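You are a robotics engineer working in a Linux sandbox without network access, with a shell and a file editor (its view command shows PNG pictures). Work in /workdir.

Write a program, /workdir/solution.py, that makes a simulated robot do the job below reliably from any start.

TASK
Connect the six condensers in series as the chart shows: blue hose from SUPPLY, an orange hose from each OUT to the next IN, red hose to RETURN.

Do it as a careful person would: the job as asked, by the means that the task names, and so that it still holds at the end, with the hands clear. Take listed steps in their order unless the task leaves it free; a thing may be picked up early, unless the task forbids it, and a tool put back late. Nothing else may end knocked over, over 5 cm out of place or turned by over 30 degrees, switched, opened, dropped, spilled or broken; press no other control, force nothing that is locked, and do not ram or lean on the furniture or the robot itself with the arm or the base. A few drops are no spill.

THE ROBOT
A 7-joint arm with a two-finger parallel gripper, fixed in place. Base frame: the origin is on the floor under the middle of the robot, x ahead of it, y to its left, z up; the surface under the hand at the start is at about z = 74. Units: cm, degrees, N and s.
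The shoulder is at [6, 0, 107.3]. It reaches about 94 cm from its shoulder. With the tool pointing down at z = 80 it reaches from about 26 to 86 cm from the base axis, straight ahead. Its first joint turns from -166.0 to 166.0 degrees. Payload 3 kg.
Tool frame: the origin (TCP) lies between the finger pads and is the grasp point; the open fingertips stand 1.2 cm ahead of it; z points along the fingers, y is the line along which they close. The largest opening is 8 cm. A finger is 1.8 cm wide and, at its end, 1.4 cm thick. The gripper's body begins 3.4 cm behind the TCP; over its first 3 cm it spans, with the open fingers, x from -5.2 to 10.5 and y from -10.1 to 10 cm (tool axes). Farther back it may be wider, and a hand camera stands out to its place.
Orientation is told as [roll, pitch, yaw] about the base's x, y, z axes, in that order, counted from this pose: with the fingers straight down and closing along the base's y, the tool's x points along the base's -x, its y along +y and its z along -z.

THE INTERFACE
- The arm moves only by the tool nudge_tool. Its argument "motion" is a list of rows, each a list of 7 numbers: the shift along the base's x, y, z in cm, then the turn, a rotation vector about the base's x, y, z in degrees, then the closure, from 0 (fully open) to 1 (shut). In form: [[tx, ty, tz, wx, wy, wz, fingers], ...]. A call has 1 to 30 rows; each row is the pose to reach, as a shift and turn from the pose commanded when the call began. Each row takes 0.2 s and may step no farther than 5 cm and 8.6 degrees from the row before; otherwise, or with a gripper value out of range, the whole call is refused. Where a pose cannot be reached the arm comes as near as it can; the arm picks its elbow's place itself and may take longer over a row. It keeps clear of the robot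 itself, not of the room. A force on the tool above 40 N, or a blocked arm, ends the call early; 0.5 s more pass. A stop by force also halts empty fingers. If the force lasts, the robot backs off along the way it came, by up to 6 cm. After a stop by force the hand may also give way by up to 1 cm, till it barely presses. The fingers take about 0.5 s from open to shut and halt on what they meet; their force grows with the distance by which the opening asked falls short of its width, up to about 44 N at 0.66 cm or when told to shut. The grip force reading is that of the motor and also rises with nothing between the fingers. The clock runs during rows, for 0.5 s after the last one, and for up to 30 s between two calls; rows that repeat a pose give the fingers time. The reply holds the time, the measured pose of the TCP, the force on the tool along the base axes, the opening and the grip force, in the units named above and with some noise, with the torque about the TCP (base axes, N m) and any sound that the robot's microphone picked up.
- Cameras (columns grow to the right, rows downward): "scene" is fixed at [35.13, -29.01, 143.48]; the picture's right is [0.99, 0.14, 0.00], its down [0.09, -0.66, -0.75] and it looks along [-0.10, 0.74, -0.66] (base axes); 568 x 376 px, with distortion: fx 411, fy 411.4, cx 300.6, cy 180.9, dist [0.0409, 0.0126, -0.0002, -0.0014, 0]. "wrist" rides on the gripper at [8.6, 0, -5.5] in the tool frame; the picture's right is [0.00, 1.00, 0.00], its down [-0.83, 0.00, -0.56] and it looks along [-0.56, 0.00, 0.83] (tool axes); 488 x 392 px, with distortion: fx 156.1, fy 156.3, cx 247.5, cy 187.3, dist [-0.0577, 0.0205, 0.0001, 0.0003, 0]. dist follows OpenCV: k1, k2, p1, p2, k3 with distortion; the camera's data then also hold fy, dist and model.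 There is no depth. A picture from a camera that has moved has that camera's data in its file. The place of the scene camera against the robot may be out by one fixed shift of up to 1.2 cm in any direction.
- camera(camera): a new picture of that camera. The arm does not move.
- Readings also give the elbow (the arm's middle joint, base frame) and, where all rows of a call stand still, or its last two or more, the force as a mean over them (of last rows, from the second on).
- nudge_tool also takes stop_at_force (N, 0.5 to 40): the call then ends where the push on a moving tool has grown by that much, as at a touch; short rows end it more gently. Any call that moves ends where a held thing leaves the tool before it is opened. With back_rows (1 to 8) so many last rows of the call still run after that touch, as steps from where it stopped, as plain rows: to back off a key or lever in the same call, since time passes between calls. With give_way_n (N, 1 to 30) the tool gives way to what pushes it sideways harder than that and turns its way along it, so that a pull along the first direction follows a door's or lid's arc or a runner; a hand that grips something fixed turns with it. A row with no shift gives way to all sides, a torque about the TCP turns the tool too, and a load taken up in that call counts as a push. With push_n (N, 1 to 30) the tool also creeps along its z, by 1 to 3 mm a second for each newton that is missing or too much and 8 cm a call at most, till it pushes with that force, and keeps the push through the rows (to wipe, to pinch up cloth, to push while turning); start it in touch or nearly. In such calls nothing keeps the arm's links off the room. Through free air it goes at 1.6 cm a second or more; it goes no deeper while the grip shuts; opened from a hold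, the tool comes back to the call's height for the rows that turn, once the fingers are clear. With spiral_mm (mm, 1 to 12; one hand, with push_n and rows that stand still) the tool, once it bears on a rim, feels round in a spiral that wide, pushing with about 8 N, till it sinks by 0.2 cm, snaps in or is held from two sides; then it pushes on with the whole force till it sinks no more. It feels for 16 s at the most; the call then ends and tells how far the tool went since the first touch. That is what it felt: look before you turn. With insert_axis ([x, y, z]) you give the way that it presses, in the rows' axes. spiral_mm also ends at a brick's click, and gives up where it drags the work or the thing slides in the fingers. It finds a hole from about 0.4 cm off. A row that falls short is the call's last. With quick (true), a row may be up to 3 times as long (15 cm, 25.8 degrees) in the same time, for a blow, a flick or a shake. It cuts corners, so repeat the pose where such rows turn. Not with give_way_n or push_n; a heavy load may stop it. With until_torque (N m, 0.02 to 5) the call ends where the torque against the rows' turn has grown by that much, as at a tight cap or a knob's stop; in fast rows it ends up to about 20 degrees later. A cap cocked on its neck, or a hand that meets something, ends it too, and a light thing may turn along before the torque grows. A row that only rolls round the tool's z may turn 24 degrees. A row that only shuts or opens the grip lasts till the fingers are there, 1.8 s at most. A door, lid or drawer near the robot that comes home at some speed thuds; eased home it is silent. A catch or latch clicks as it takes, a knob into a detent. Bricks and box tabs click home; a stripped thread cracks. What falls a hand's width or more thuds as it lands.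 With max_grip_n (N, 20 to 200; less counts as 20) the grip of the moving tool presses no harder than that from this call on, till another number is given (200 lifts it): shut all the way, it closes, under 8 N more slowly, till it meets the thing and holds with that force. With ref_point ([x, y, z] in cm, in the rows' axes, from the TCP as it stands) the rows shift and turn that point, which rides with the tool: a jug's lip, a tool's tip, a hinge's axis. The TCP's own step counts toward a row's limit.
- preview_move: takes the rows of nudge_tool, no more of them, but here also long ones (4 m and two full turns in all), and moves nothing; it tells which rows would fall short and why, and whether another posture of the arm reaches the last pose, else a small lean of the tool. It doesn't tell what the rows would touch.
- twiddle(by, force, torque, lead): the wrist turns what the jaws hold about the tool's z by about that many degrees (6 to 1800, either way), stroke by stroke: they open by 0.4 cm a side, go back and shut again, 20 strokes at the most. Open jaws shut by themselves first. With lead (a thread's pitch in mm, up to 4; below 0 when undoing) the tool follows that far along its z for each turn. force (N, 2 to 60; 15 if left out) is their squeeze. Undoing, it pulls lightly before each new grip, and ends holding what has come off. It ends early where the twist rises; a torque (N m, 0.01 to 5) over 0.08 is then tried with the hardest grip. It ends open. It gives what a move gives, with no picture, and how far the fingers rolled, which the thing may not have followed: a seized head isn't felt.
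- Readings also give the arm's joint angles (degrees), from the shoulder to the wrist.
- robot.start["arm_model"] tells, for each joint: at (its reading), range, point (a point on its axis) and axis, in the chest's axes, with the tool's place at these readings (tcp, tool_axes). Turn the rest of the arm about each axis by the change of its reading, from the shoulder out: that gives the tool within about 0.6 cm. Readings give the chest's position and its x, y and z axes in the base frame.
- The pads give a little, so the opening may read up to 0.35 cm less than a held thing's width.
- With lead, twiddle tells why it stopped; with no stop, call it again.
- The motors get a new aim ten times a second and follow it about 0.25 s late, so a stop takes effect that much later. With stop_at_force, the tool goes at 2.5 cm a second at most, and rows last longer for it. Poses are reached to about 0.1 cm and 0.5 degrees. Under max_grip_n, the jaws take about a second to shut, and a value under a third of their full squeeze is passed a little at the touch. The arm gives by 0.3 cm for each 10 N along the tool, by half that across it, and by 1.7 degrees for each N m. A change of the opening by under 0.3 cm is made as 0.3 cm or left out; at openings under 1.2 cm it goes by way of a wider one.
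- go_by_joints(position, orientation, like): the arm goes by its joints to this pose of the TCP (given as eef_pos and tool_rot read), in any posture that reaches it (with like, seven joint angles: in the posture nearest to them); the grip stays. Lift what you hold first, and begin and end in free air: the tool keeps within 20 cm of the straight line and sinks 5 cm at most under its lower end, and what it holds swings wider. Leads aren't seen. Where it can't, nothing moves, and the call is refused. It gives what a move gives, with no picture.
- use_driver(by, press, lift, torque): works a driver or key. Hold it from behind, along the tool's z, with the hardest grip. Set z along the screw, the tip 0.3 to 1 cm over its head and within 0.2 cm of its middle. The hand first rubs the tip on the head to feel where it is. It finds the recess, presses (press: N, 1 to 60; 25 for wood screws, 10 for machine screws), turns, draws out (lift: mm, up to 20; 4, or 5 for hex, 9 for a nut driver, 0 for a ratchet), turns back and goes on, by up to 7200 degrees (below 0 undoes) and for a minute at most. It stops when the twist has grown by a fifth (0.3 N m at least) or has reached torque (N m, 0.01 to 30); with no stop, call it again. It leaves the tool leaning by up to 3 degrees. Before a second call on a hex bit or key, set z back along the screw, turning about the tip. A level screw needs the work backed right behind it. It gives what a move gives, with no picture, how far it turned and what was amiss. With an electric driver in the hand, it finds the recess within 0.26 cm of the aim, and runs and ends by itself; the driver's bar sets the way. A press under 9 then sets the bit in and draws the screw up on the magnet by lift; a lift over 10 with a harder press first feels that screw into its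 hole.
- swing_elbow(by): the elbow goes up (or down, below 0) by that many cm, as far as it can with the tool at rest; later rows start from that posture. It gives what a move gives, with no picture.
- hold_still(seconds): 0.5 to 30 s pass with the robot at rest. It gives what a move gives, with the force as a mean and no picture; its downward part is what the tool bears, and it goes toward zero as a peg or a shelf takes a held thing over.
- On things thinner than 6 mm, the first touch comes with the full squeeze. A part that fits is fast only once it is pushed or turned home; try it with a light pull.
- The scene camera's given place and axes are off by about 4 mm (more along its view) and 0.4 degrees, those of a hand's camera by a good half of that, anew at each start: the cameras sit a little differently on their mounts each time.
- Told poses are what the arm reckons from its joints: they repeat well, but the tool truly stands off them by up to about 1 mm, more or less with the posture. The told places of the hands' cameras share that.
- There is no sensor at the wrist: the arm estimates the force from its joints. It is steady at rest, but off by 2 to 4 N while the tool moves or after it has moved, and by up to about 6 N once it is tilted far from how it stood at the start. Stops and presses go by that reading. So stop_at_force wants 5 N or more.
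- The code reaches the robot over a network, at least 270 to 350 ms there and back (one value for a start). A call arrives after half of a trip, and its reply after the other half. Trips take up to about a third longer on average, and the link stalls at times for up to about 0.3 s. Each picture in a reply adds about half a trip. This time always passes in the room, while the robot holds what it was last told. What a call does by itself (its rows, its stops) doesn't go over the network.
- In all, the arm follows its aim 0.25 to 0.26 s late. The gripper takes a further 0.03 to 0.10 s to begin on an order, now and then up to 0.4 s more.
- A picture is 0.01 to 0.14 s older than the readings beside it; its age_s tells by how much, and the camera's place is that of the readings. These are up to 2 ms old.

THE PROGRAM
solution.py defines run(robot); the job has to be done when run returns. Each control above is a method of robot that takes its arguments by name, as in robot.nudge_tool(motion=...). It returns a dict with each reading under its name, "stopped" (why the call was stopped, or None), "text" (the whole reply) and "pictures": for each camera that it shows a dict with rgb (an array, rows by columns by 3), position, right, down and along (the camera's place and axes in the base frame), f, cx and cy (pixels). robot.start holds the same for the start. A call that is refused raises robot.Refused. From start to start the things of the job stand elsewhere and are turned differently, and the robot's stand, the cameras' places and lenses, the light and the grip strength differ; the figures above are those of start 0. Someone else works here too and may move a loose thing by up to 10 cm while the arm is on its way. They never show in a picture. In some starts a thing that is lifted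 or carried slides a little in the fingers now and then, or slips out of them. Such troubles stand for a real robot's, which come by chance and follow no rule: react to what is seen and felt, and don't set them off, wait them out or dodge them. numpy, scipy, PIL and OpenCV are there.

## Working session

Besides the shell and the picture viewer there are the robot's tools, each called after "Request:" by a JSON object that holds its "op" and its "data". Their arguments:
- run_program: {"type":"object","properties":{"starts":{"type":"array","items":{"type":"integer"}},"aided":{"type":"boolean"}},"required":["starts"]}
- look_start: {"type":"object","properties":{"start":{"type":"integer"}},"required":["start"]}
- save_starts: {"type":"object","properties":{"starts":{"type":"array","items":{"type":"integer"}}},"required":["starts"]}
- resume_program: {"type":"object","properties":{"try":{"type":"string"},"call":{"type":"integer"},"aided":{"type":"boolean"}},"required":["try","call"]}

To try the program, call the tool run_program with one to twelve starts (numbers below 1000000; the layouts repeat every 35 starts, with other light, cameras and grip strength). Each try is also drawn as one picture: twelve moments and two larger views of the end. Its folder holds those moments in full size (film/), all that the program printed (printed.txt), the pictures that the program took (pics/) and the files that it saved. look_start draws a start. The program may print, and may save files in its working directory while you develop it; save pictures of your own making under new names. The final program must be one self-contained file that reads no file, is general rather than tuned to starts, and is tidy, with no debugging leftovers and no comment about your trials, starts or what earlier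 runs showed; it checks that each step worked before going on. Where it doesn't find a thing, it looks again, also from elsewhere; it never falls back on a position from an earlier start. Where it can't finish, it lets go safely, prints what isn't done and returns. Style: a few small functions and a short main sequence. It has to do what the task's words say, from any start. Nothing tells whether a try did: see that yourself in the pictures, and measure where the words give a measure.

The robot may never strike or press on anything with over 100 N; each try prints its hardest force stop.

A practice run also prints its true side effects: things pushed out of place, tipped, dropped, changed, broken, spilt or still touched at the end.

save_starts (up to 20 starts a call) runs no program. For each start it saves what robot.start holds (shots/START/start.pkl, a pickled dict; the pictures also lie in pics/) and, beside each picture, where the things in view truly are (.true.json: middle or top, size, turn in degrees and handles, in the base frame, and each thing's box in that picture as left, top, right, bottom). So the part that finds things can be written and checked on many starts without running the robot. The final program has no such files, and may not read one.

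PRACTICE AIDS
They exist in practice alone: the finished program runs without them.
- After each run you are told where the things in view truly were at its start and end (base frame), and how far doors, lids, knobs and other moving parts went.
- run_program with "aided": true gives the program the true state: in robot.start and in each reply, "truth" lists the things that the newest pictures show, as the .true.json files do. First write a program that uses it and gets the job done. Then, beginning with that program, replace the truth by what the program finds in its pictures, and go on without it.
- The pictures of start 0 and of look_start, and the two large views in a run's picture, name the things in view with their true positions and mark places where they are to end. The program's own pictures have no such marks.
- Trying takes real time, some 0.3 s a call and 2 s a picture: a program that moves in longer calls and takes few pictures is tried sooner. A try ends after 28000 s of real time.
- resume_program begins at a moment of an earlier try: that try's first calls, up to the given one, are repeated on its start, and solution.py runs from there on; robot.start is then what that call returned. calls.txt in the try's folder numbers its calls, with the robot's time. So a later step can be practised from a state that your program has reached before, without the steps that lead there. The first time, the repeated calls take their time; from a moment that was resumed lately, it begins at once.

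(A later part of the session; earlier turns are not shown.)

View /workdir/v/a.png

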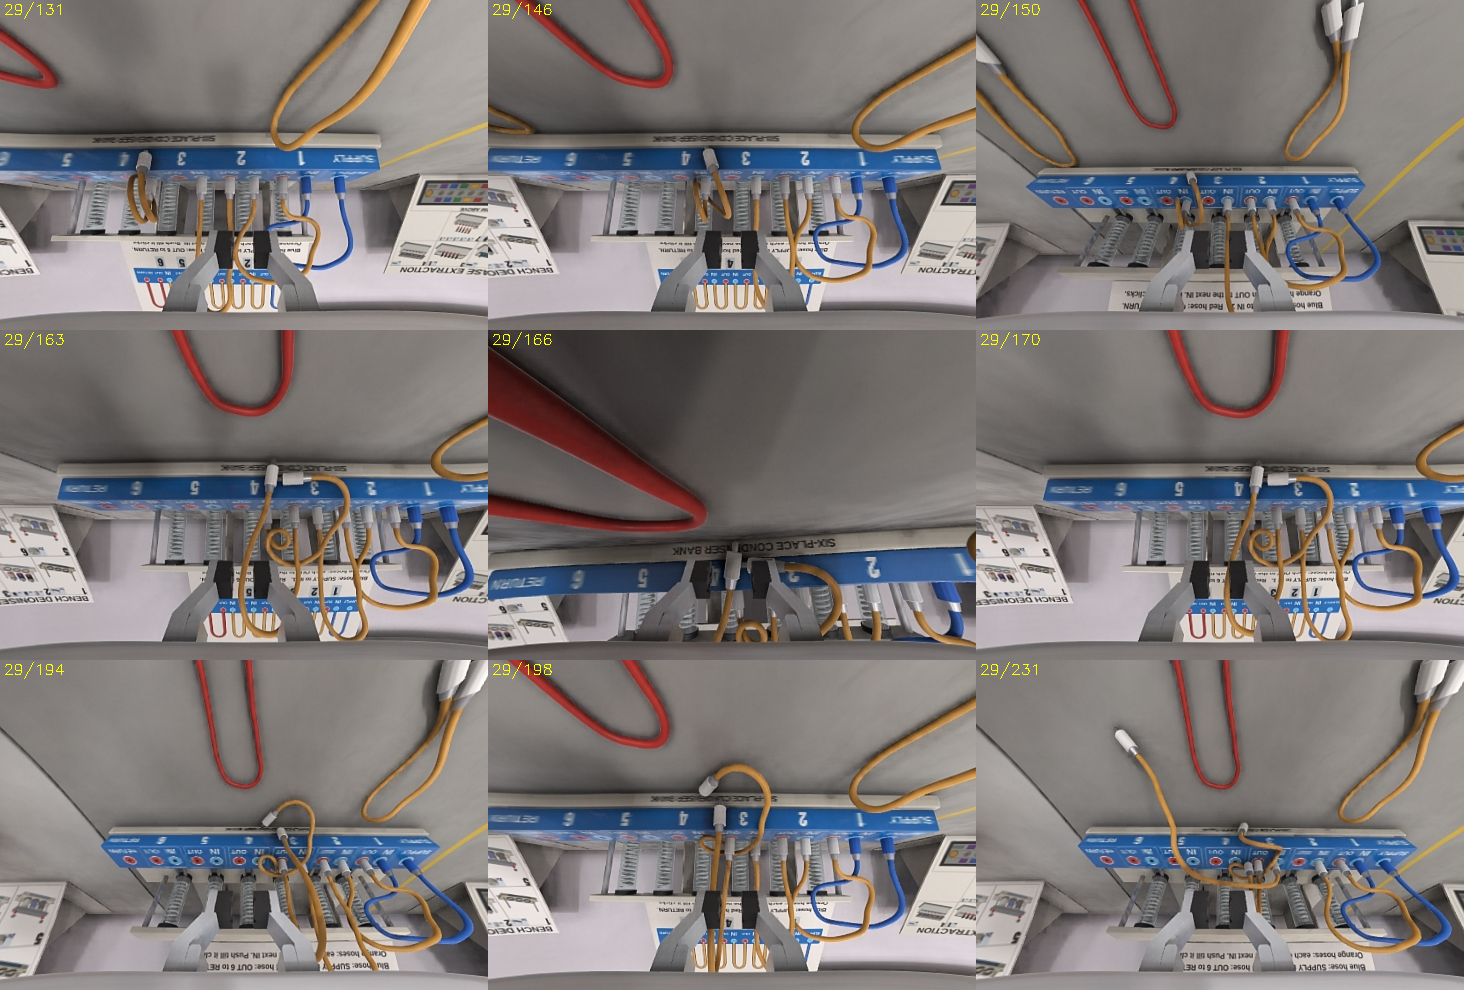

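```bash
cd /workdir && cat src/e_act.py
```

```text
def locate(arm):
    """The manifold's rough frame from the first pictures, or else from new ones taken elsewhere; None if it is not seen."""
    bench, point, frame = find_manifold(arm.robot.start["pictures"].values()), arm.at, arm.frame
    for spin in (turn(UP, degrees) for degrees in (0, -30, 20)):
        if bench is None:
            arm.go((spin @ point + 10 * UP, spin @ frame), rest=1)
            bench = find_manifold([arm.robot.camera(camera=name)["pictures"][name] for name in ("scene", "wrist")])
    return bench


def set_up(arm):
    """Find the manifold and calibrate the wrist camera on its ports; True if that worked."""
    bench = locate(arm)
    if bench is None:
        return False
    arm.bench = bench
    arm.go(np.r_[arm.at[:2], max(arm.at[2], 22)], opening=1.3)
    arm.cross((np.array([24, -16, 20.0]), hand_frame(0)))
    for shift in (0, 3, -3):
        views = [arm.look_from([u + shift, -15, 14], hand_frame(-10)) for u in (8, 24, 40)]
        arm.bench = find_manifold([view.picture for view in views]) or arm.bench
        for u, n, z, pitch, yaw in ((40, -5, 12, 5, 25), (34, -3, 11, 46, 0), (12, -3, 11, 46, 0), (8, -5, 12, 5, -25)):
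            views.append(arm.look_from([u + shift, n, z], hand_frame(pitch, yaw)))
        fit = calibrate(views, arm.bench, arm.bench.to_base(arm.at + arm.frame @ [0.9, 0, 0.6]))
        if fit is not None:
            arm.bench, arm.mount = fit
            return True
    return False


def shake_off(arm):
    """Get rid of a hose that hangs on a finger: swing the open hand about, low over the table."""
    low = np.array([24, -18, 0.5])
    arm.travel(low + 6 * UP, hand_frame(0))
    for opening, pitch, roll in ((5, 0, 0), (2, 30, 0), (5, -35, 0), (5, 0, 28), (2, 0, -28), (5, 0, 0)):
        arm.go((low, turn([0, 1, 0], roll) @ hand_frame(pitch)), opening=opening, rest=1)
    arm.go(low + 10 * UP)


def survey(arm, colours):
    """The hoses of these colours that lie loose, and the views that show them."""
    stations = [([u, -14 - 3 * (k % 2), 13], hand_frame(-12 + 18 * (k % 2))) for k, u in enumerate(range(-5, 56, 12))]
    for again in (True, True, False):
        views = arm.tour(stations[::-1] if arm.at[0] > 25 else stations)
        orange = np.array([view.paint[..., ORANGE] for view in views])
        if not again or orange[::2].min(0).sum() + orange[1::2].min(0).sum() < 130:
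            break
        note('EV shake')  # DEBUG
        shake_off(arm)
    ends = [find_couplings(views, colour, [-18, -33, -4.7], [68, -3, -1]) for colour in colours]
    return [hose for some in ends for hose in join_ends(views, some)], views


def view_ports(arm, left, right):
    """Views of the ports between two places on the manifold: from the front, well to both sides, and from above."""
    low = [([u, -10.5, 7.5], hand_frame(44)) for u in np.linspace(left - 12, right + 13, round((right - left) / 9) + 4)]
    high = [([u + 6, -10.5, 13], hand_frame(10)) for u in np.arange(right, left - 1, -12)]
    return arm.tour(low + high)


def pitch_of(held):
    return np.degrees(np.arctan2(held.axis[0], held.axis[2]))


def tip_of(held):
    return held.centre + 2.02 * held.axis


def close_in(arm, grasp):
    """Go in to a grasp, the last stretch by feel; False if something was in the way."""
    if not (arm.go((grasp.point - 1.8 * grasp.way, grasp.frame), step=1.3, rest=1, stop_at_force=15)
            and arm.go(grasp.point - 0.6 * grasp.way, step=0.5, stop_at_force=12)):
        return False
    if not grasp.on_table:
        arm.go(grasp.point, step=0.3, stop_at_force=8)
    elif not arm.go(grasp.point + 0.5 * grasp.way, step=0.1, stop_at_force=6):
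        note('touch', f1((arm.at - grasp.point) @ grasp.way))  # DEBUG
        arm.go(arm.at - 0.1 * grasp.way, rest=1)
    return True


def let_go(arm, way, opening):
    """Open the fingers and back out."""
    arm.go(opening=opening, rest=2)
    arm.go(arm.at - 2 * way, arm.at - 8 * way, step=1.5)


def held_as(arm, end):
    """A coupling between the shut fingers, in the tool frame."""
    return end._replace(centre=(end.centre - arm.at) @ arm.frame * [1, 0, 1], axis=unit(end.axis @ arm.frame * [1, 0, 1]))


def overhang(held):
    """How far the held coupling's axis passes from the middle of the pads, toward their edge."""
    return np.cross(held.centre, held.axis)[1]


def firm(held, limit):
    """Whether a coupling lies in the fingers well enough to be plugged in, with an overhang below the limit."""
    return 22 < pitch_of(held) < 68 and tip_of(held) @ held.axis > 1.95 and overhang(held) < limit


def as_felt(arm, held):
    """The held coupling, moved out to the edge of the pads if they give way as much as only that edge does."""
    if overhang(held) > 0.75 or 1.25 - arm.gap < 0.0033 * arm.reply["grasp_force"]:
        return held
    note('EV edge')  # DEBUG
    return held._replace(centre=held.centre + (1.5 - overhang(held)) * np.cross(held.axis, [0, 1, 0]))


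def follow(grasp, target, seen):
    """The grasp that was planned for a coupling, moved to where it is seen now."""
    target, seen = upright(target), upright(seen)
    spin = Rotation.align_vectors([seen.axis], [target.axis])[0].as_matrix()
    return grasp._replace(point=seen.centre + spin @ (grasp.point - target.centre), frame=spin @ grasp.frame, way=spin @ grasp.way)


def reachable(arm, grasps):
    """The first of the good grasps that the arm can reach, or None."""
    grasp = next((grasp for grasp in grasps[:24:3] if grasp.cost < 3 and arm.reaches(grasp.point, grasp.frame)), None)
    note('grasp', grasp and (f1(grasp.cost), f1(grasp.point), f1(grasp.frame[:, 2]), f1(grasp.way), f1(grasp.opening), grasp.on_table))  # DEBUG
    return grasp


def hover(arm, target, grasp, views):
    """Come close to a grasp; the coupling as it is seen from there if there are views of it, or None if it is gone."""
    if not (arm.travel(grasp.point - 7 * grasp.way, grasp.frame, opening=grasp.opening)
            and arm.go((grasp.point - 3 * grasp.way, grasp.frame), step=1.5, rest=1, stop_at_force=15)):
        return None
    return look_closer(arm.look(), views, target, grasp.way) if views else target


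def sink(arm, point, frame):
    """Feel down around a coupling from a pose just over it."""
    arm.go(arm.at + 0.3 * UP, opening=1.7, rest=1)
    arm.go((point + 0.3 * UP, frame), step=0.6, rest=1)
    arm.go(point - UP, step=0.1, stop_at_force=6)
    arm.go(arm.at + 0.1 * UP, rest=1)
    note('EV sink%.1f' % (point[2] - arm.at[2]))  # DEBUG


def get_down(arm, end, level, outward, coil):
    """With a finger on a strand: draw the coupling aside by its top, go nearer its tip, lean off the strand. Gives the shift made."""
    forward, shift = unit(np.cross(arm.frame[:, 1], np.cross(end.axis, arm.frame[:, 1]))), np.zeros(3)
    if arm.at[2] > level and not coil and arm.go(opening=0, max_grip_n=20) and 0.8 < arm.gap < 1.45:
        start, shift = arm.at, 3.5 * outward * unit(np.cross(UP, end.axis))
        arm.go(start + 0.3 * UP, start + 0.3 * UP + shift, start + shift, step=0.6)
        arm.go(opening=1.9, rest=1)
        sink(arm, arm.at, arm.frame)
    for ahead, roll in ((0.5, 0), (0, 10)):
        if arm.at[2] > level:
            spin, centre = turn(forward, -roll * outward), end.centre + shift
            sink(arm, centre + spin @ (arm.at - centre) + ahead * forward, spin @ arm.frame)
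    return shift


def take(arm, target, grasp, views, outward=0, coil=False):
    """Grasp a coupling for plugging; True if it is held well. One that the hand has pushed along is put back."""
    seen = hover(arm, target, grasp, views)
    grasp = follow(grasp, target, seen or target)
    for again in (True, False):
        if not (seen and close_in(arm, grasp)):
            break
        shift = get_down(arm, seen, grasp.point[2] + 0.33, outward, coil) if outward else 0
        if not arm.grip():
            break
        arm.held = held = held_as(arm, seen._replace(centre=seen.centre + shift))
        note('held', f1(held.centre), f1(held.axis))  # DEBUG
        if target.centre[2] > -1.5:
            return True
        arm.held = in_hand([arm.look(hide_hand=False)], arm.at, arm.frame, held, 0.03)
        slid = (arm.held.centre - held.centre) @ held.axis
        note('EV out%.1f/%d/%.2f' % (tip_of(arm.held) @ arm.held.axis, pitch_of(arm.held), np.cross(arm.held.axis, arm.held.centre)[1]))  # DEBUG
        if firm(arm.held, 1.3) and (slid > -0.25 or not again):
            return True
        if not (again and -0.95 < slid < -0.25):
            arm.go(arm.at + (target.centre - arm.at - arm.frame @ arm.held.centre) * [1, 1, 0] + 0.3 * UP, step=0.8)
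            break
        arm.go(opening=grasp.opening, rest=1)
        shift += 1.2 * slid * seen.axis
        grasp, seen = grasp._replace(point=grasp.point + shift), seen._replace(centre=seen.centre + shift)
    let_go(arm, grasp.way, grasp.opening)
    return False


def find_again(arm, end):
    """A coupling on the table that may have moved a little, or None, and new views of it."""
    views = arm.tour([(np.r_[end.centre[:2] + offset, 12], hand_frame(-5)) for offset in ((-7, 2), (0, 6), (8, 2))])
    ends = find_couplings(views, end.colour, end.centre - [4, 4, 0.8], end.centre + [4, 5, 1.5])
    return next((other for other in ends if np.linalg.norm(other.centre - end.centre) < 2.2), None), views


def pick_up(arm, hose, end, hoses, views):
    """Take a coupling off the table, in one way after the other if its coil is in the way; True if it is held."""
    grasp, outward = reachable(arm, plan_grasps(end, hose_balls(hoses, hose), TILTS)), -1 if is_left(hose, end) else 1
    if grasp and take(arm, end, grasp, views, outward, coiled(hose)):
        return True
    balls = hose_balls([other for other in hoses if other is not hose])
    for skew, tilts, back, slope in STYLES if coiled(hose) else ():
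        if grasp:
            end, views = find_again(arm, end)
        if end is None:
            break
        note('EV y%d/%d' % (skew, tilts[0]))  # DEBUG
        grasp = reachable(arm, plan_grasps(end, balls, tilts, back, [0], outward * skew))
        if grasp and take(arm, end, grasp._replace(way=unit(grasp.way + slope * end.axis)), views, outward, True):
            return True
    return False


def drag(arm, hose, hoses, avoid, port):
    """Drag a hose to a free place on the table, drawing its ends apart on the last stretch."""
    grasps, others = handles(hose, hose_balls(hoses, hose))[:6], [other for other in hoses if other is not hose]
    for grasp, place in grasps[len(avoid) // 2:] + grasps[:len(avoid) // 2]:
        end = min(hose.ends, key=lambda end: np.linalg.norm(end.centre - place.centre))
        spin, shift = free_place(hose, end, others, avoid, port)
        goal, frame = end.centre + shift + spin @ (grasp.point - end.centre), spin @ grasp.frame
        if not (arm.reaches(grasp.point, grasp.frame) and arm.reaches(goal, frame)):
            continue
        note('drag', f1(grasp.cost), f1(place.centre), f1(place.score), f1(goal), f1(grasp.opening))  # DEBUG
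        if (arm.travel(grasp.point + 8 * UP, grasp.frame, opening=grasp.opening) and close_in(arm, grasp)
                and arm.go(opening=0, max_grip_n=20) and arm.gap > 0.3):
            goal[2] = arm.at[2] - max(place.centre[2] - LYING, 0)
            apart = spin @ np.cross(UP, end.axis) * curl(hose, end) * 1.5 * np.clip(6 - np.linalg.norm(hose.line[0] - hose.line[-1]), 0, 3 + len(avoid))
            lift = (3 + max(4 * (len(avoid) % 2), min(hurdle(hose, shift, others), 6))) * UP
            arm.go(arm.at + lift + UP, (np.maximum(goal - apart + lift, [-99, -99, arm.at[2] + 1]), frame), step=1.5)
            arm.go(goal - apart + 3 * UP, goal + 0.8 * UP, goal + 0.1 * UP, step=0.5, stop_at_force=8)
        let_go(arm, -UP, max(2.2, arm.gap + 0.8))
        return


def tip_at(held, point, yaw, pitch=None):
    """The hand's pose that brings the held coupling's tip to a point, upright unless a pitch is given."""
    frame = hand_frame(min(pitch_of(held), 54) if pitch is None else pitch, yaw)
    return np.array(point, float) - frame @ tip_of(held), frame


def at_port(port, yaw, height=1.75):
    """The hand's pose for holding a coupling that stands in a port."""
    return turn(UP, yaw) @ [0, -0.65, height] + [PORTS[port], 0, 0], hand_frame(45, yaw)


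def inspect(arm, port, yaw, height, twice):
    """See how the coupling lies in the fingers: over the port, and first before the blue manifold if `twice`. False if stopped or empty."""
    views, over, held = [], [PORTS[port], 0, height], as_felt(arm, arm.held)
    if twice:
        front = [PORTS[[port, port ^ 1]].mean(), -9, height]
        if not arm.go(tip_at(held, over, yaw), tip_at(held, front, yaw), tip_at(held, [*front[:2], 1.5], yaw, 12), step=2.0, rest=2):
            return False
        views.append(arm.look(hide_hand=False))
        arm.go(tip_at(held, front, yaw), step=2.0)
    if not arm.go(tip_at(held, over, yaw), step=1.2, rest=2) and arm.reply["stopped"]:
        return False
    views.append(arm.look(hide_hand=False))
    arm.held = in_hand(views, arm.at, arm.frame, as_felt(arm, held), 0.04 if twice else 0.1)
    return arm.gap > 0.9


def find_hole(arm, touch, frame, yaw):
    """Set the tip down around the place where the port should be, till it sinks in; True if it did."""
    clicks = arm.clicks
    for felt, offset in enumerate(POKES @ turn(UP, yaw).T[:2]):
        spot = touch + offset
        if not arm.go((spot + 0.5 * UP, frame), step=0.3, rest=1) or np.linalg.norm(arm.at - spot) > 0.9:
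            return False
        arm.press(spot - 0.6 * UP, frame)
        note('poke', f1(offset), f1(arm.at - touch))  # DEBUG
        if arm.gap < 0.9:
            return False
        sunk = touch[2] - arm.at[2]
        if sunk > 0.17 and arm.clicks == clicks:
            if not arm.press(spot - 1.3 * UP, frame) or touch[2] - arm.at[2] > sunk + 0.13 or felt and sunk > 0.23:
                return True
        if arm.clicks > clicks:
            return True
        touch = touch + np.clip(0.03 - sunk, -0.4, 0.5) * UP
        arm.go(touch + offset + 0.5 * UP, step=0.4)
    return False


def push_home(arm, port, yaw, clicks):
    """Push on into the port till there is one more click; if the coupling sticks, take it higher up and rock it."""
    pushes = [(0.55, 0)]
    for again in (True, True, False):
        for deeper, rock in pushes:
            point, frame = arm.aim or (arm.at, arm.frame)
            rocked = turn(frame[:, 1], -rock) @ frame
            point = point + (frame - rocked) @ tip_of(arm.held) - min(deeper, point[2] - 0.55) * UP
            if arm.clicks > clicks or not arm.press(point, rocked):
                break
        arm.go(arm.at - 0.15 * UP, step=0.4)
        if arm.clicks > clicks or not again or arm.gap < 0.9:
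            return
        note('EV regrip')  # DEBUG
        arm.go(opening=1.7, rest=1)
        arm.go(at_port(port, yaw, 2.4), step=0.3, rest=1)
        if not arm.grip():
            return
        arm.held = held_as(arm, seated(port)._replace(centre=np.array([PORTS[port], 0, 1.6])))
        pushes = [(1.1, 0), (0.35, 0), (0.1, 4), (0.1, -8), (0.1, 8)]


def plug(arm, port, yaw, height):
    """Bring the held coupling over the port at this height, feel for the hole and push; True once it has clicked home."""
    for again in (False, True):
        if arm.gap < 0.9 or not inspect(arm, port, yaw, height, again):
            break
        if not firm(arm.held, 1.75):
            note('EV loose')  # DEBUG
            continue
        touch, frame = tip_at(arm.held, [PORTS[port], 0, 0], yaw, min(pitch_of(arm.held) + 1, 58))
        clicks, pops = arm.clicks, arm.pops
        arm.go((touch + UP, frame), step=1.0)
        if find_hole(arm, touch, frame, yaw):
            push_home(arm, port, yaw, clicks)
        if arm.clicks - clicks > arm.pops - pops:
            return True
        arm.go(arm.at + 1.8 * UP, step=0.5)
    return False


def lay_down(arm, spot):
    """Carry a hose away from the manifold and put it down, trailing it along the table so that it stays off the edge."""
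    frame, height = hand_frame(pitch_of(arm.held) - 90), max(arm.at[2], 12)
    point, side = np.r_[spot, LYING + 0.3] - frame @ arm.held.centre, np.array([1 if spot[0] < 24 else -1, 0, 0])
    arm.go(np.r_[arm.at[:2], height], np.array([arm.at[0], -13, height]), step=2.0)
    arm.cross((np.array([point[0], -14, height]) + 16 * side, frame), step=2.5)
    arm.go(point + 14 * side + [0, 1.5, 12], point + 5 * side + [0, 1, 5], step=1.5)
    arm.go(point, step=0.6, stop_at_force=8)
    let_go(arm, -UP, max(2.4, arm.gap + 1))


def plug_first(arm, port, yaw):
    """Plug in a hose that hangs by one end, coming in low so that the free end trails toward the robot."""
    u = PORTS[port] if port % 2 else min(PORTS[port] + 2.5, 43.5)
    way = [(np.clip(arm.at[0], 0, 50), -14, 11), (u, -12, 11), (u, -9, 8), (u, -9, 1.2), (u, -2, 1.2)]
    poses = [tip_at(arm.held, point, yaw) for point in way]
    return (arm.go(np.r_[arm.at[:2], max(arm.at[2], 6)], step=2.0) and arm.cross(*poses[:2], step=2.5)
            and arm.go(*poses[2:], step=1.5) and plug(arm, port, yaw, 1.2))


def spin_in_port(arm, port, yaw, strokes):
    """Turn the coupling in a port by slow strokes of the hand, which start and end at this yaw."""
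    slowly = dict(step=0.15, swivel=1.2, stop_at_force=18)
    for _ in range(strokes):
        arm.go(opening=2.0, rest=1)
        if not (arm.go(at_port(port, yaw - 25 * np.sign(yaw)), rest=1, **slowly) and arm.go(opening=0, max_grip_n=20)
                and arm.go(at_port(port, yaw), **slowly)):
            note('EV nospin')  # DEBUG
            return


def leave_port(arm, yaw=0, side=0):
    """Let go at a port and back away, standing the hand up so that the hose slides off it; a step to `side` sheds a hanging end."""
    arm.go(opening=1.9, rest=2)
    if side:
        arm.go(arm.at + 0.4 * UP, arm.at + turn(UP, yaw) @ [0.5, 0, 0.4], opening=2.9, rest=1)
    arm.go(arm.at + turn(UP, yaw) @ [0, -2.7, 0.4], step=1.5)
    (u, n, z), start = arm.at, (arm.at, arm.frame)
    for aside, up in ((4 * side, 2), (6, -1), (-6, -1), (0, 9)):
        away = [(np.array([u + aside, -9, z + up]), hand_frame(20, yaw)), (np.array([u + aside, -14, z + up]), hand_frame(-10))]
        arm.go(np.array([u + aside, n - 1, z]), *away, stop_at_force=7)
        if not arm.reply["stopped"]:
            return
        note('EV hooked')  # DEBUG
        arm.go(start, step=1.5)


def plug_second(arm, port):
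    """Carry the held end of a plugged hose along the front of the manifold and plug it in; True if it clicked home."""
    if not arm.go(arm.at + max(4 - arm.at[2], 1.5) * UP, step=0.5, stop_at_force=28):
        leave_port(arm)
        return False
    behind = (arm.at + arm.frame @ tip_of(arm.held))[1] + 4
    arm.go(arm.at - [0, max(behind, 0), 0], tip_at(arm.held, [PORTS[port], min(behind, 0) - 4, 2], 0), step=1.5)
    home = plug(arm, port, 0, 2.0)
    if not home and arm.gap > 0.9:
        arm.go(tip_at(arm.held, [PORTS[port], -5.5, 2], 0), tip_at(arm.held, [PORTS[port], -5.5, -1.5], 0, 30), step=1.0)
    leave_port(arm)
    return home


class Job:
    """The ports that are plugged, and what has been tried for the next one."""

    def __init__(self, arm):
        self.arm, self.plugged, self.tried, self.spot = arm, set(), [], np.array([24.0, -18])
        self.ways, self.misses, self.resets, self.dropped, self.vain = [], 0, 0, False, 0

    def tried_near(self, ends):
        return [spot for spot in self.tried if any(np.linalg.norm(end.centre - spot) < 1.5 for end in ends)]

    def choose(self, hoses, port):
        """The hose to work on next, and its coupling if that can be taken for plugging as it lies."""
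        choices = []
        for hose in (hose for hose in hoses if hose.colour == seated(port).colour):
            balls, failures = hose_balls(hoses, hose), len(self.tried_near(hose.ends))
            base = 0.8 * (len(hose.ends) < 2) + failures + 0.03 * hose.ends[0].centre[0] - in_the_way(hose.line, port)
            base += 0.6 * any(lies_over(other, hose) for other in hoses if other is not hose)
            base += hardness(hose)  # DEBUG
            choices.append((base + 1.8 + min([grasp.cost for grasp, _ in handles(hose, balls)] + [9]), hose, None))
            for end in hose.ends:
                left = is_left(hose, end)
                doubt = 4 * max(0.62 - end.score, 0) + len(self.tried_near([end]))
                doubt += 2 * left if coiled(hose) else 0.4 * (left == self.resets // 2 % 2)
                for grasp in plan_grasps(end, balls, TILTS, rolls=[0])[:1] if failures < 3 else []:
                    if grasp.cost + doubt < 1.3 + 0.2 * len(self.tried) and self.arm.reaches(grasp.point, grasp.frame):
                        choices.append((base + grasp.cost + doubt, hose, end))
        note('choices', [(f1(c[0]), c[2] is not None, f1((c[2] or c[1].ends[0]).centre, 0)) for c in choices])  # DEBUG
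        return min(choices, key=lambda choice: choice[0])[1:]

    def start_hose(self, port):
        """Plug one end of a loose hose into this pair of ports, or clear the way for that."""
        arm, colour = self.arm, seated(port).colour
        hoses, views = survey(arm, {seated(k).colour for k in range(len(PORTS)) if k not in self.plugged})
        found = sum(len(hose.ends) for hose in hoses if hose.colour == colour)
        wanted = sum(seated(k).colour == colour and not {k, k ^ 1} & self.plugged for k in range(len(PORTS)))
        dropped, self.dropped = self.dropped, False
        if not found or dropped and found < wanted - 1:
            if found or not self.fetch(colour, views, [-15, -33, -4.6], [65, -4.5, -2.5]):
                self.vain += not self.fetch_stray(colour, *PORTS[[port, port + 1] if dropped else [0, -1]])
            return
        hose, end = self.choose(hoses, port)
        hindering = [other for other in hoses if other is not hose and len(self.tried) < 4
                     and (in_the_way(other.line, port) or end and lies_over(other, hose))]
        if hindering or end is None:
            hose = (hindering + [hose])[0]
            drag(arm, hose, hoses, self.tried_near(hose.ends), port)
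            self.tried.append(hose.ends[0].centre)
            return
        self.tried.append(end.centre)
        if pick_up(arm, hose, end, hoses, views):
            self.spot = np.clip(end.centre[:2], [0, -18.5], [52, -17])
            self.seat(port + (not is_left(hose, end)), 4 * coiled(hose))

    def seat(self, port, strokes):
        """Plug in the held end of a loose hose; strokes of spin then swing its free end to the front and a coil to the back."""
        arm, self.ways, self.misses = self.arm, [], 0
        yaw = ((-25, 40) if strokes else (-10, 8))[port % 2]
        note('EV p%d%s' % (port, '@' * strokes))  # DEBUG
        if plug_first(arm, port, yaw):
            self.plugged.add(port)
            spin_in_port(arm, port, yaw, strokes)
            leave_port(arm, yaw, np.sign(yaw))
            return
        if arm.gap > 0.3:
            lay_down(arm, self.spot)
        else:
            let_go(arm, unit([0, 1, -0.15]), 2.4)
        self.dropped = True

    def fresh_grasp(self, end, posts, hose):
        """A grasp for a coupling at the manifold, clear of these ports and of its hose, and from a side not tried yet if that is handy."""
        grasps = plan_grasps(end, np.vstack([post_balls(posts), hose_balls([hose], hose)]), TILTS)
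        grasp = reachable(self.arm, sorted(grasps, key=lambda g: g.cost + 0.25 * sum(angle(g.way, way) < 25 for way in self.ways)))
        self.ways += [grasp.way] if grasp else []
        return grasp

    def connect(self, port, hose, views):
        """Take a hose's end that hangs or stands at the manifold, and plug it in."""
        grasp = self.fresh_grasp(hose.ends[0], self.plugged, hose)
        if grasp and take(self.arm, hose.ends[0], grasp, views) and plug_second(self.arm, port):
            self.plugged.add(port)
            self.tried, self.ways, self.resets, self.vain = [], [], 0, 0

    def finish_hose(self, port):
        """Plug the free end of the hose in the pair's other port into this one, or else pull that hose out again."""
        middle = PORTS[[port, port ^ 1]].mean() + self.misses
        views = view_ports(self.arm, middle, middle)
        hose = hanging_hose(views, port ^ 1, [seated(k) for k in self.plugged])
        if hose.ends:
            self.connect(port, hose, views)
        self.misses += 1 if self.ways else 2
        if port not in self.plugged and self.misses > 2 and not self.arm.pops:
            self.unplug(port ^ 1, hose)

    def pinch_and_lift(self, grasp, height, force):
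        """Shut the fingers on what is at the grasp and lift it with no more than this force; True if it came along."""
        arm = self.arm
        if arm.travel(grasp.point - 7 * grasp.way, grasp.frame, opening=grasp.opening) and close_in(arm, grasp):
            if (arm.grip() or arm.gap > 0.3) and arm.go(arm.at + height * UP, step=0.6, stop_at_force=force, max_grip_n=200):
                return True
        let_go(arm, grasp.way, max(2.4, arm.gap + 1))
        return False

    def unplug(self, port, hose):
        """Pull the plugged end out again: by turns to come in anew from the front, and to begin over from the table."""
        note('EV unplug')  # DEBUG
        arm, self.resets = self.arm, self.resets + 1
        grasp = self.fresh_grasp(seated(port), self.plugged - {port}, hose)
        if grasp and self.pinch_and_lift(grasp, 9, 28):
            self.plugged.discard(port)
            arm.pops = max(arm.pops - 1, 0)
            arm.held = held_as(arm, seated(port)._replace(centre=seated(port).centre + 9 * UP))
            if self.resets % 2 and arm.gap < 1.35:
                self.seat(port, 2)
            else:
                lay_down(arm, self.spot)
                self.dropped = True

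    def fetch(self, colour, views, low, high):
        """Pinch a stretch of loose hose within a box and lay it on the open table; True if one was tried."""
        known = [follow_hose(views, seated(k), HOSE_LENGTH / 2)[0][0] for k in self.plugged]
        strands = find_strands(views, colour, low, high, np.reshape(known, (-1, 3)))
        strands = [s for s in strands if s.centre[2] < -1 or all(abs(s.centre[0] - PORTS[k]) > 3.5 - self.vain for k in self.plugged)]
        grasps = pinches([(2 * (1 - strand.score) + len(self.tried_near([strand])), strand) for strand in strands], post_balls(self.plugged))
        note('EV fetch%d' % len(grasps), [(f1(s.centre, 0), f1(s.score)) for _, s in grasps[:1]])  # DEBUG
        for grasp, strand in grasps[:5]:
            if grasp.cost < 3 and self.arm.reaches(grasp.point, grasp.frame):
                self.tried.append(strand.centre)
                self.arm.held = Coupling(colour, np.array([0, 0, 0.4]), np.array([1.0, 0, 0]), 0)
                if self.pinch_and_lift(grasp, 18, 7):
                    lay_down(self.arm, [self.spot[0], -15])
                self.dropped = True
                return True
        return False

    def fetch_stray(self, colour, left, right):
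        """Bring a loose hose that lies on or behind the manifold back to the table."""
        return self.fetch(colour, view_ports(self.arm, left, right), [left - 12, -3.5, 1.2 if colour == BLUE else 0], [right + 14, 7, 10])

    def check(self):
        """Strike out the ports whose couplings have come out; after a pop, plug those anew that the views leave in doubt."""
        arm = self.arm
        views = view_ports(arm, 0, PORTS[max(self.plugged)])
        states = {port: port_state(views, port) for port in sorted(self.plugged, reverse=True)}
        lost = {port for port, state in states.items() if state is False}
        note('EV lost%s' % sorted(lost))  # DEBUG
        self.plugged -= lost
        unexplained = arm.pops - len(lost)
        for port in (port for port, state in states.items() if state is None):
            if unexplained > 0:
                note('EV anew%d' % port)  # DEBUG
                arm.pops = 0
                self.plugged.discard(port)
                self.connect(port, Hose(seated(port).colour, [seated(port)], []), [])
                unexplained += arm.pops - 1
        arm.pops, self.ways, self.misses, self.dropped = 0, [], 0, bool(lost)

    def work(self):
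        """Take the next step; False once all ports are plugged and seen to be, or a hose is nowhere to be found."""
        if self.plugged and (self.arm.pops or len(self.plugged) == len(PORTS)):
            self.check()
        if len(self.plugged) == len(PORTS) or self.vain > 4:
            return False
        port = min(set(range(len(PORTS))) - self.plugged)
        note('LINK', port) if not self.tried and port ^ 1 not in self.plugged else None  # DEBUG
        if port ^ 1 in self.plugged:
            self.finish_hose(port)
        else:
            self.start_hose(port)
        return True


def run(robot):
    arm = Arm(robot)
    if not set_up(arm):
        print("Nothing is connected: the manifold was not found.")
        return
    job = Job(arm)
    for _ in range(80):
        try:
            if not job.work():
                break
        except (robot.Refused, ValueError):
            note('EV EXC', __import__('traceback').format_exc())  # DEBUG
            let_go(arm, arm.frame[:, 2], 2.4)
    arm.travel([24, -16, 16], hand_frame(10))
    missing = [name for port, name in enumerate(PORT_NAMES) if port not in job.plugged]
    print("Not connected: " + ", ".join(missing) if missing else "All hoses are connected.")
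```

```bash
cd /workdir && cat src/d_plan.py
```

```text
def hand_points(opening):
    """Points on the outside of the hand and wrist, in the tool frame."""
    fingers = [(x, side * (opening / 2 + y), z) for x in (-0.9, 0.9) for side in (-1, 1)
               for y, z in ((0, 1.2), (1.4, 1.2), (1.6, 0), (0, 0), (2.5, -3))]
    body = [(x * side, y, z) for x, z in ((2.6, -3.7), (2.9, -7), (3.2, -10)) for side in (-1, 1) for y in range(-10, 11, 2)]
    box = list(product([-5.2], (-3, 0, 3), (-4.8, -6.5, -8.3)))
    camera = [(x, y, z) for x, z in ((5, -6), (7.1, -6.2), (9.5, -5.2), (11, -7.1), (9, -8.5)) for y in (-1.3, 1.3)]
    wrist = [(r * np.cos(a), r * np.sin(a), z) for r, z in ((4.5, -11), (5, -15), (6, -20), (6, -25)) for a in np.arange(12) * np.pi / 6]
    return np.array(fingers + body + box + camera + wrist)


def room_clearance(points, solids=SOLIDS):
    """Distance from each point to the table and what stands on it, below zero inside."""
    beyond = np.maximum(solids[:, 0] - points[..., None, :], points[..., None, :] - solids[:, 1])
    return (np.linalg.norm(np.maximum(beyond, 0), axis=-1) + np.minimum(beyond.max(-1), 0)).min(-1)


def hose_balls(hoses, own=None):
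    """Hoses and their couplings as rows of x, y, z, radius and how much it matters to touch them."""
    lines = [(*point, 0.3, 0.15 if hose is own else 1) for hose in hoses for point in hose.line]
    ends = [(*(end.centre + along * end.axis), radius, 1) for hose in hoses for end in hose.ends
            for along, radius in ((-1.5, 0.42), (-0.7, 0.65), (0, 0.65), (0.7, 0.65), (1.7, 0.25))]
    return np.reshape(lines + ends, (-1, 5))


def post_balls(ports):
    """Plugged couplings with the stiff start of their hoses, as obstacles."""
    return hose_balls([Hose(post.colour, [post], post.centre + np.outer([2.5, 3.3], UP)) for post in map(seated, ports)])


def crowding(grasp, balls):
    """How deeply the fingers would run into hoses on their way in, or pinch them, plus a little for the hand's body."""
    way = np.arange(0, 3, 0.6)[:, None, None] * grasp.way
    x, y, z = np.moveaxis((balls[:, :3] - grasp.point + way) @ grasp.frame, -1, 0)
    depth = np.minimum.reduce([0.9 - abs(x), 1.2 - z, z + 3.4, grasp.opening / 2 + 1.4 - 0.25 * np.minimum(z - 1.2, 0) - abs(y)]) + balls[:, 3]
    between = abs(y) + balls[:, 3] < grasp.opening / 2
    depth[1:][between[1:]] = -1
    pressed = (z[0] < -3.4) & (z[0] > -10) & (abs(x[0]) < 3.5) & (abs(y[0]) < 10)
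    return (np.clip(depth + 0.15, 0, 1) * balls[:, 4]).max(initial=0) + 0.004 * pressed.sum()


def upright(end):
    """The pose that the fingers are set to for a coupling: one that leans on its tip, they stand upright."""
    (x, y, z), low = end.axis, end.centre[2] < -2
    if z > (-0.65 if low else -0.8):
        return end
    return end._replace(centre=np.maximum(end.centre, [-99, -99, -2.75]), axis=unit([0.3 * x, min(y, 0.1) if low else y, z]))


def plan_grasps(target, balls, tilts, back=0.65, rolls=range(-90, 91, 15), skew=0):
    """Ways to take a coupling with the fingers at these angles to its axis, best first; they may be turned by `skew` about the vertical."""
    own = np.linalg.norm(np.cross(balls[:, :3] - target.centre, target.axis), axis=1) < 0.5
    balls = balls[~(own & (abs((balls[:, :3] - target.centre) @ target.axis + 0.5) < 3))]
    centre, axis = upright(target).centre, turn(UP, skew) @ upright(target).axis
    natural = -UP + np.array([0, 0.6, 0]) * abs(axis[2])
    grasps = []
    for roll, tilt in product(rolls, tilts):
        way = turn(axis, roll) @ unit(natural - (natural @ axis) * axis)
        sin, cos = np.sin(np.radians(tilt)), np.cos(np.radians(tilt))
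        z, x = axis * cos + way * sin, axis * sin - way * cos
        frame, edge = np.c_[x, np.cross(z, x), z], 1.2 * sin + 0.9 * abs(cos)
        wider = 3 * max(abs(target.axis @ frame[:, 1]) - 0.2, 0)
        for depth, needed in ((1.2, 0.15), (0.9, 0.15), (0.6, -0.3 if way[2] < -0.8 else -0.05)):
            point = centre - back * axis + (depth - edge) * way
            hand = point + hand_points(2.6 + wider) @ frame.T
            room = np.r_[room_clearance(hand[:20]), room_clearance(hand[20:], np.vstack([SOLIDS, POSTS]))]
            if room[:20].min() > needed and room[20:].min() > 0.6:
                break
        else:
            continue
        cost = (abs(roll) / 90) ** 2 + 0.2 * (1.2 - depth) + 0.1 * tilts.index(tilt) + 0.3 * ramp(room[20:].min(), 1.5, 0.6) + abs(skew) / 70
        cost += ramp(angle(z, -UP), 50, 70) + ramp(abs(np.degrees(np.arctan2(frame[1, 1], -frame[0, 1]))), 40, 140)
        for opening, shift in ((2.6, 0), (2.0, 0), (2.4, -0.35), (2.4, 0.35)):
            grasp = Grasp(0, point + shift * frame[:, 1], frame, unit(np.minimum(way, [1, 1, 0])), opening + wider, depth < 0.7)
            grasps.append(grasp._replace(cost=cost + 0.1 * (opening < 2.5) + 4 * crowding(grasp, balls)))
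    return sorted(grasps, key=lambda g: g.cost)


def coiled(hose):
    """Whether a hose lies curled up in a ring, or has a loop in it."""
    reach = np.linalg.norm(hose.line - np.mean([end.centre for end in hose.ends], 0), axis=1).max()
    x, y, _ = np.diff(hose.line[::3], axis=0).T
    return reach < 8 or reach < 11 and np.ptp(np.unwrap(np.arctan2(y, x))) > np.radians(400)


def in_the_way(line, port):
    """Whether a loose hose reaches up to this pair of ports, or stands up in front of it."""
    u, n, z = (line - [PORTS[port] + 2.5, 0, 0]).T
    return ((abs(u) < 6.5) & (n > -7.5) & (z > -2.5) | (abs(u) < 5.3) & (n > -15) & (z > -2)).any()


def curl(hose, end):
    """1 if the hose, seen from above, bends to the left on its way from this coupling, else -1."""
    line = hose.line[::1 if end is hose.ends[0] else -1] - end.centre
    return 1 if np.cross(line[:-1], line[1:])[:, 2].sum() > 0 else -1


def is_left(hose, end):
    """Whether a coupling has its partner on its right when its tip points at the robot."""
    for other in hose.ends:
        if other is not end:
            return np.cross(end.axis + other.axis, other.centre - end.centre)[2] > 0
    return curl(hose, end) < 0


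def lies_over(upper, lower):
    offsets = upper.line[:, None] - lower.line
    return ((np.linalg.norm(offsets[..., :2], axis=2) < 0.7) & (offsets[..., 2] > 0.2)).any()


def pinches(places, balls):
    """Grasps by which a hose could be carried, best first; `places` pairs a cost with a coupling or a stretch of hose."""
    found = []
    for cost, place in places:
        place = place._replace(axis=place.axis * (-1 if place.axis[1] + place.axis[2] > 0.5 else 1))
        grasps = plan_grasps(place, balls, [90, 75, 60, 45], 0, (0, -20, 20))[:1]
        if not grasps or grasps[0].cost > 0.7:
            grasps += [grasp for skew in (-35, 35) for grasp in plan_grasps(place, balls, [90, 70, 50], 0, [0], skew)[:1]]
        found += [(grasp._replace(cost=grasp.cost + cost), place) for grasp in sorted(grasps, key=lambda g: g.cost)[:1]]
    return sorted(found, key=lambda item: item[0].cost)


def handles(hose, balls):
    """Grasps by which a hose on the table could be dragged, best first, each with the place that it takes."""
    places = [(0.2 * is_left(hose, end), end) for end in hose.ends]
    for k in range(2, len(hose.line) - 2, 2):
        tangent = unit(hose.line[k - 1] - hose.line[k + 1])
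        if abs(tangent[2]) < 0.5:
            places.append((1.2 + 0.08 * min(k, len(hose.line) - k), Coupling(hose.colour, hose.line[k] + [0, 0, 0.3], tangent, 0)))
    return pinches(places, balls)


def free_place(hose, end, others, avoid, port):
    """The turn about one coupling and the shift that lay the hose where that coupling is easy to take."""
    heading = np.degrees(np.arctan2(end.axis[0], -end.axis[1]))
    shape, taken = hose_balls([hose])[:, :3] - end.centre, cKDTree(np.vstack([hose_balls(others)[:, :2], [999, 999]]))
    blue = cKDTree([other.centre[:2] for some in others for other in some.ends if other.colour == BLUE] + [[999, 999]])
    best = (np.inf,)
    for new, u, n in product(range(-45, 46, 15), np.arange(-6, 57, 1.5), (-16.5, -18, -20, -22)):
        spin, goal = turn(UP, new - heading), np.array([u, n, end.centre[2]])
        points = shape @ spin.T + goal
        swept = points + np.outer([0, 0.25, 0.5], end.centre - goal)[:, None]
        cost = 3 * ramp(taken.query(goal[:2])[0], 3.8, 1.5) + ramp(taken.query(swept[..., :2])[0], 2.5, 0.5).sum(1) @ [0.08, 0.04, 0.03]
        cost += 4 * ramp(blue.query(points[:, :2])[0].min(), 4, 1.5) + 0.3 * ramp(points[:, 1] + 3 * (points[:, 2] > -2.5), -6, -3).sum()
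        cost += 10 * ramp(points[:, 1].min(), -23.8, -26) + 0.3 * ramp(abs(points[:, 0] - 26), 33, 36).sum()
        cost += 5 * in_the_way(points, port) + 0.1 * abs(u - end.centre[0]) + 0.04 * (end.centre[1] - n) + 0.2 * max(n - end.centre[1], 0)
        cost += 0.004 * abs(new - heading) + 0.012 * abs(new) + sum(1.5 * ramp(np.linalg.norm(goal - spot), 7, 3) for spot in avoid)
        best = min(best, (cost, new - heading, *(goal - end.centre)))
    note('free place', f1(best))  # DEBUG
    return turn(UP, best[1]), np.array(best[2:])


def hurdle(hose, shift, others):
    """How high the other hoses stand up from the open table where this one passes when it is shifted."""
    balls, path = hose_balls(others), hose.line + np.outer([0.3, 0.6, 0.9], shift)[:, None]
    passed = (cKDTree(path.reshape(-1, 3)[:, :2]).query(balls[:, :2])[0] < 1.5) & (balls[:, 1] < -9)
    return balls[passed, 2].max(initial=LYING) - LYING
```

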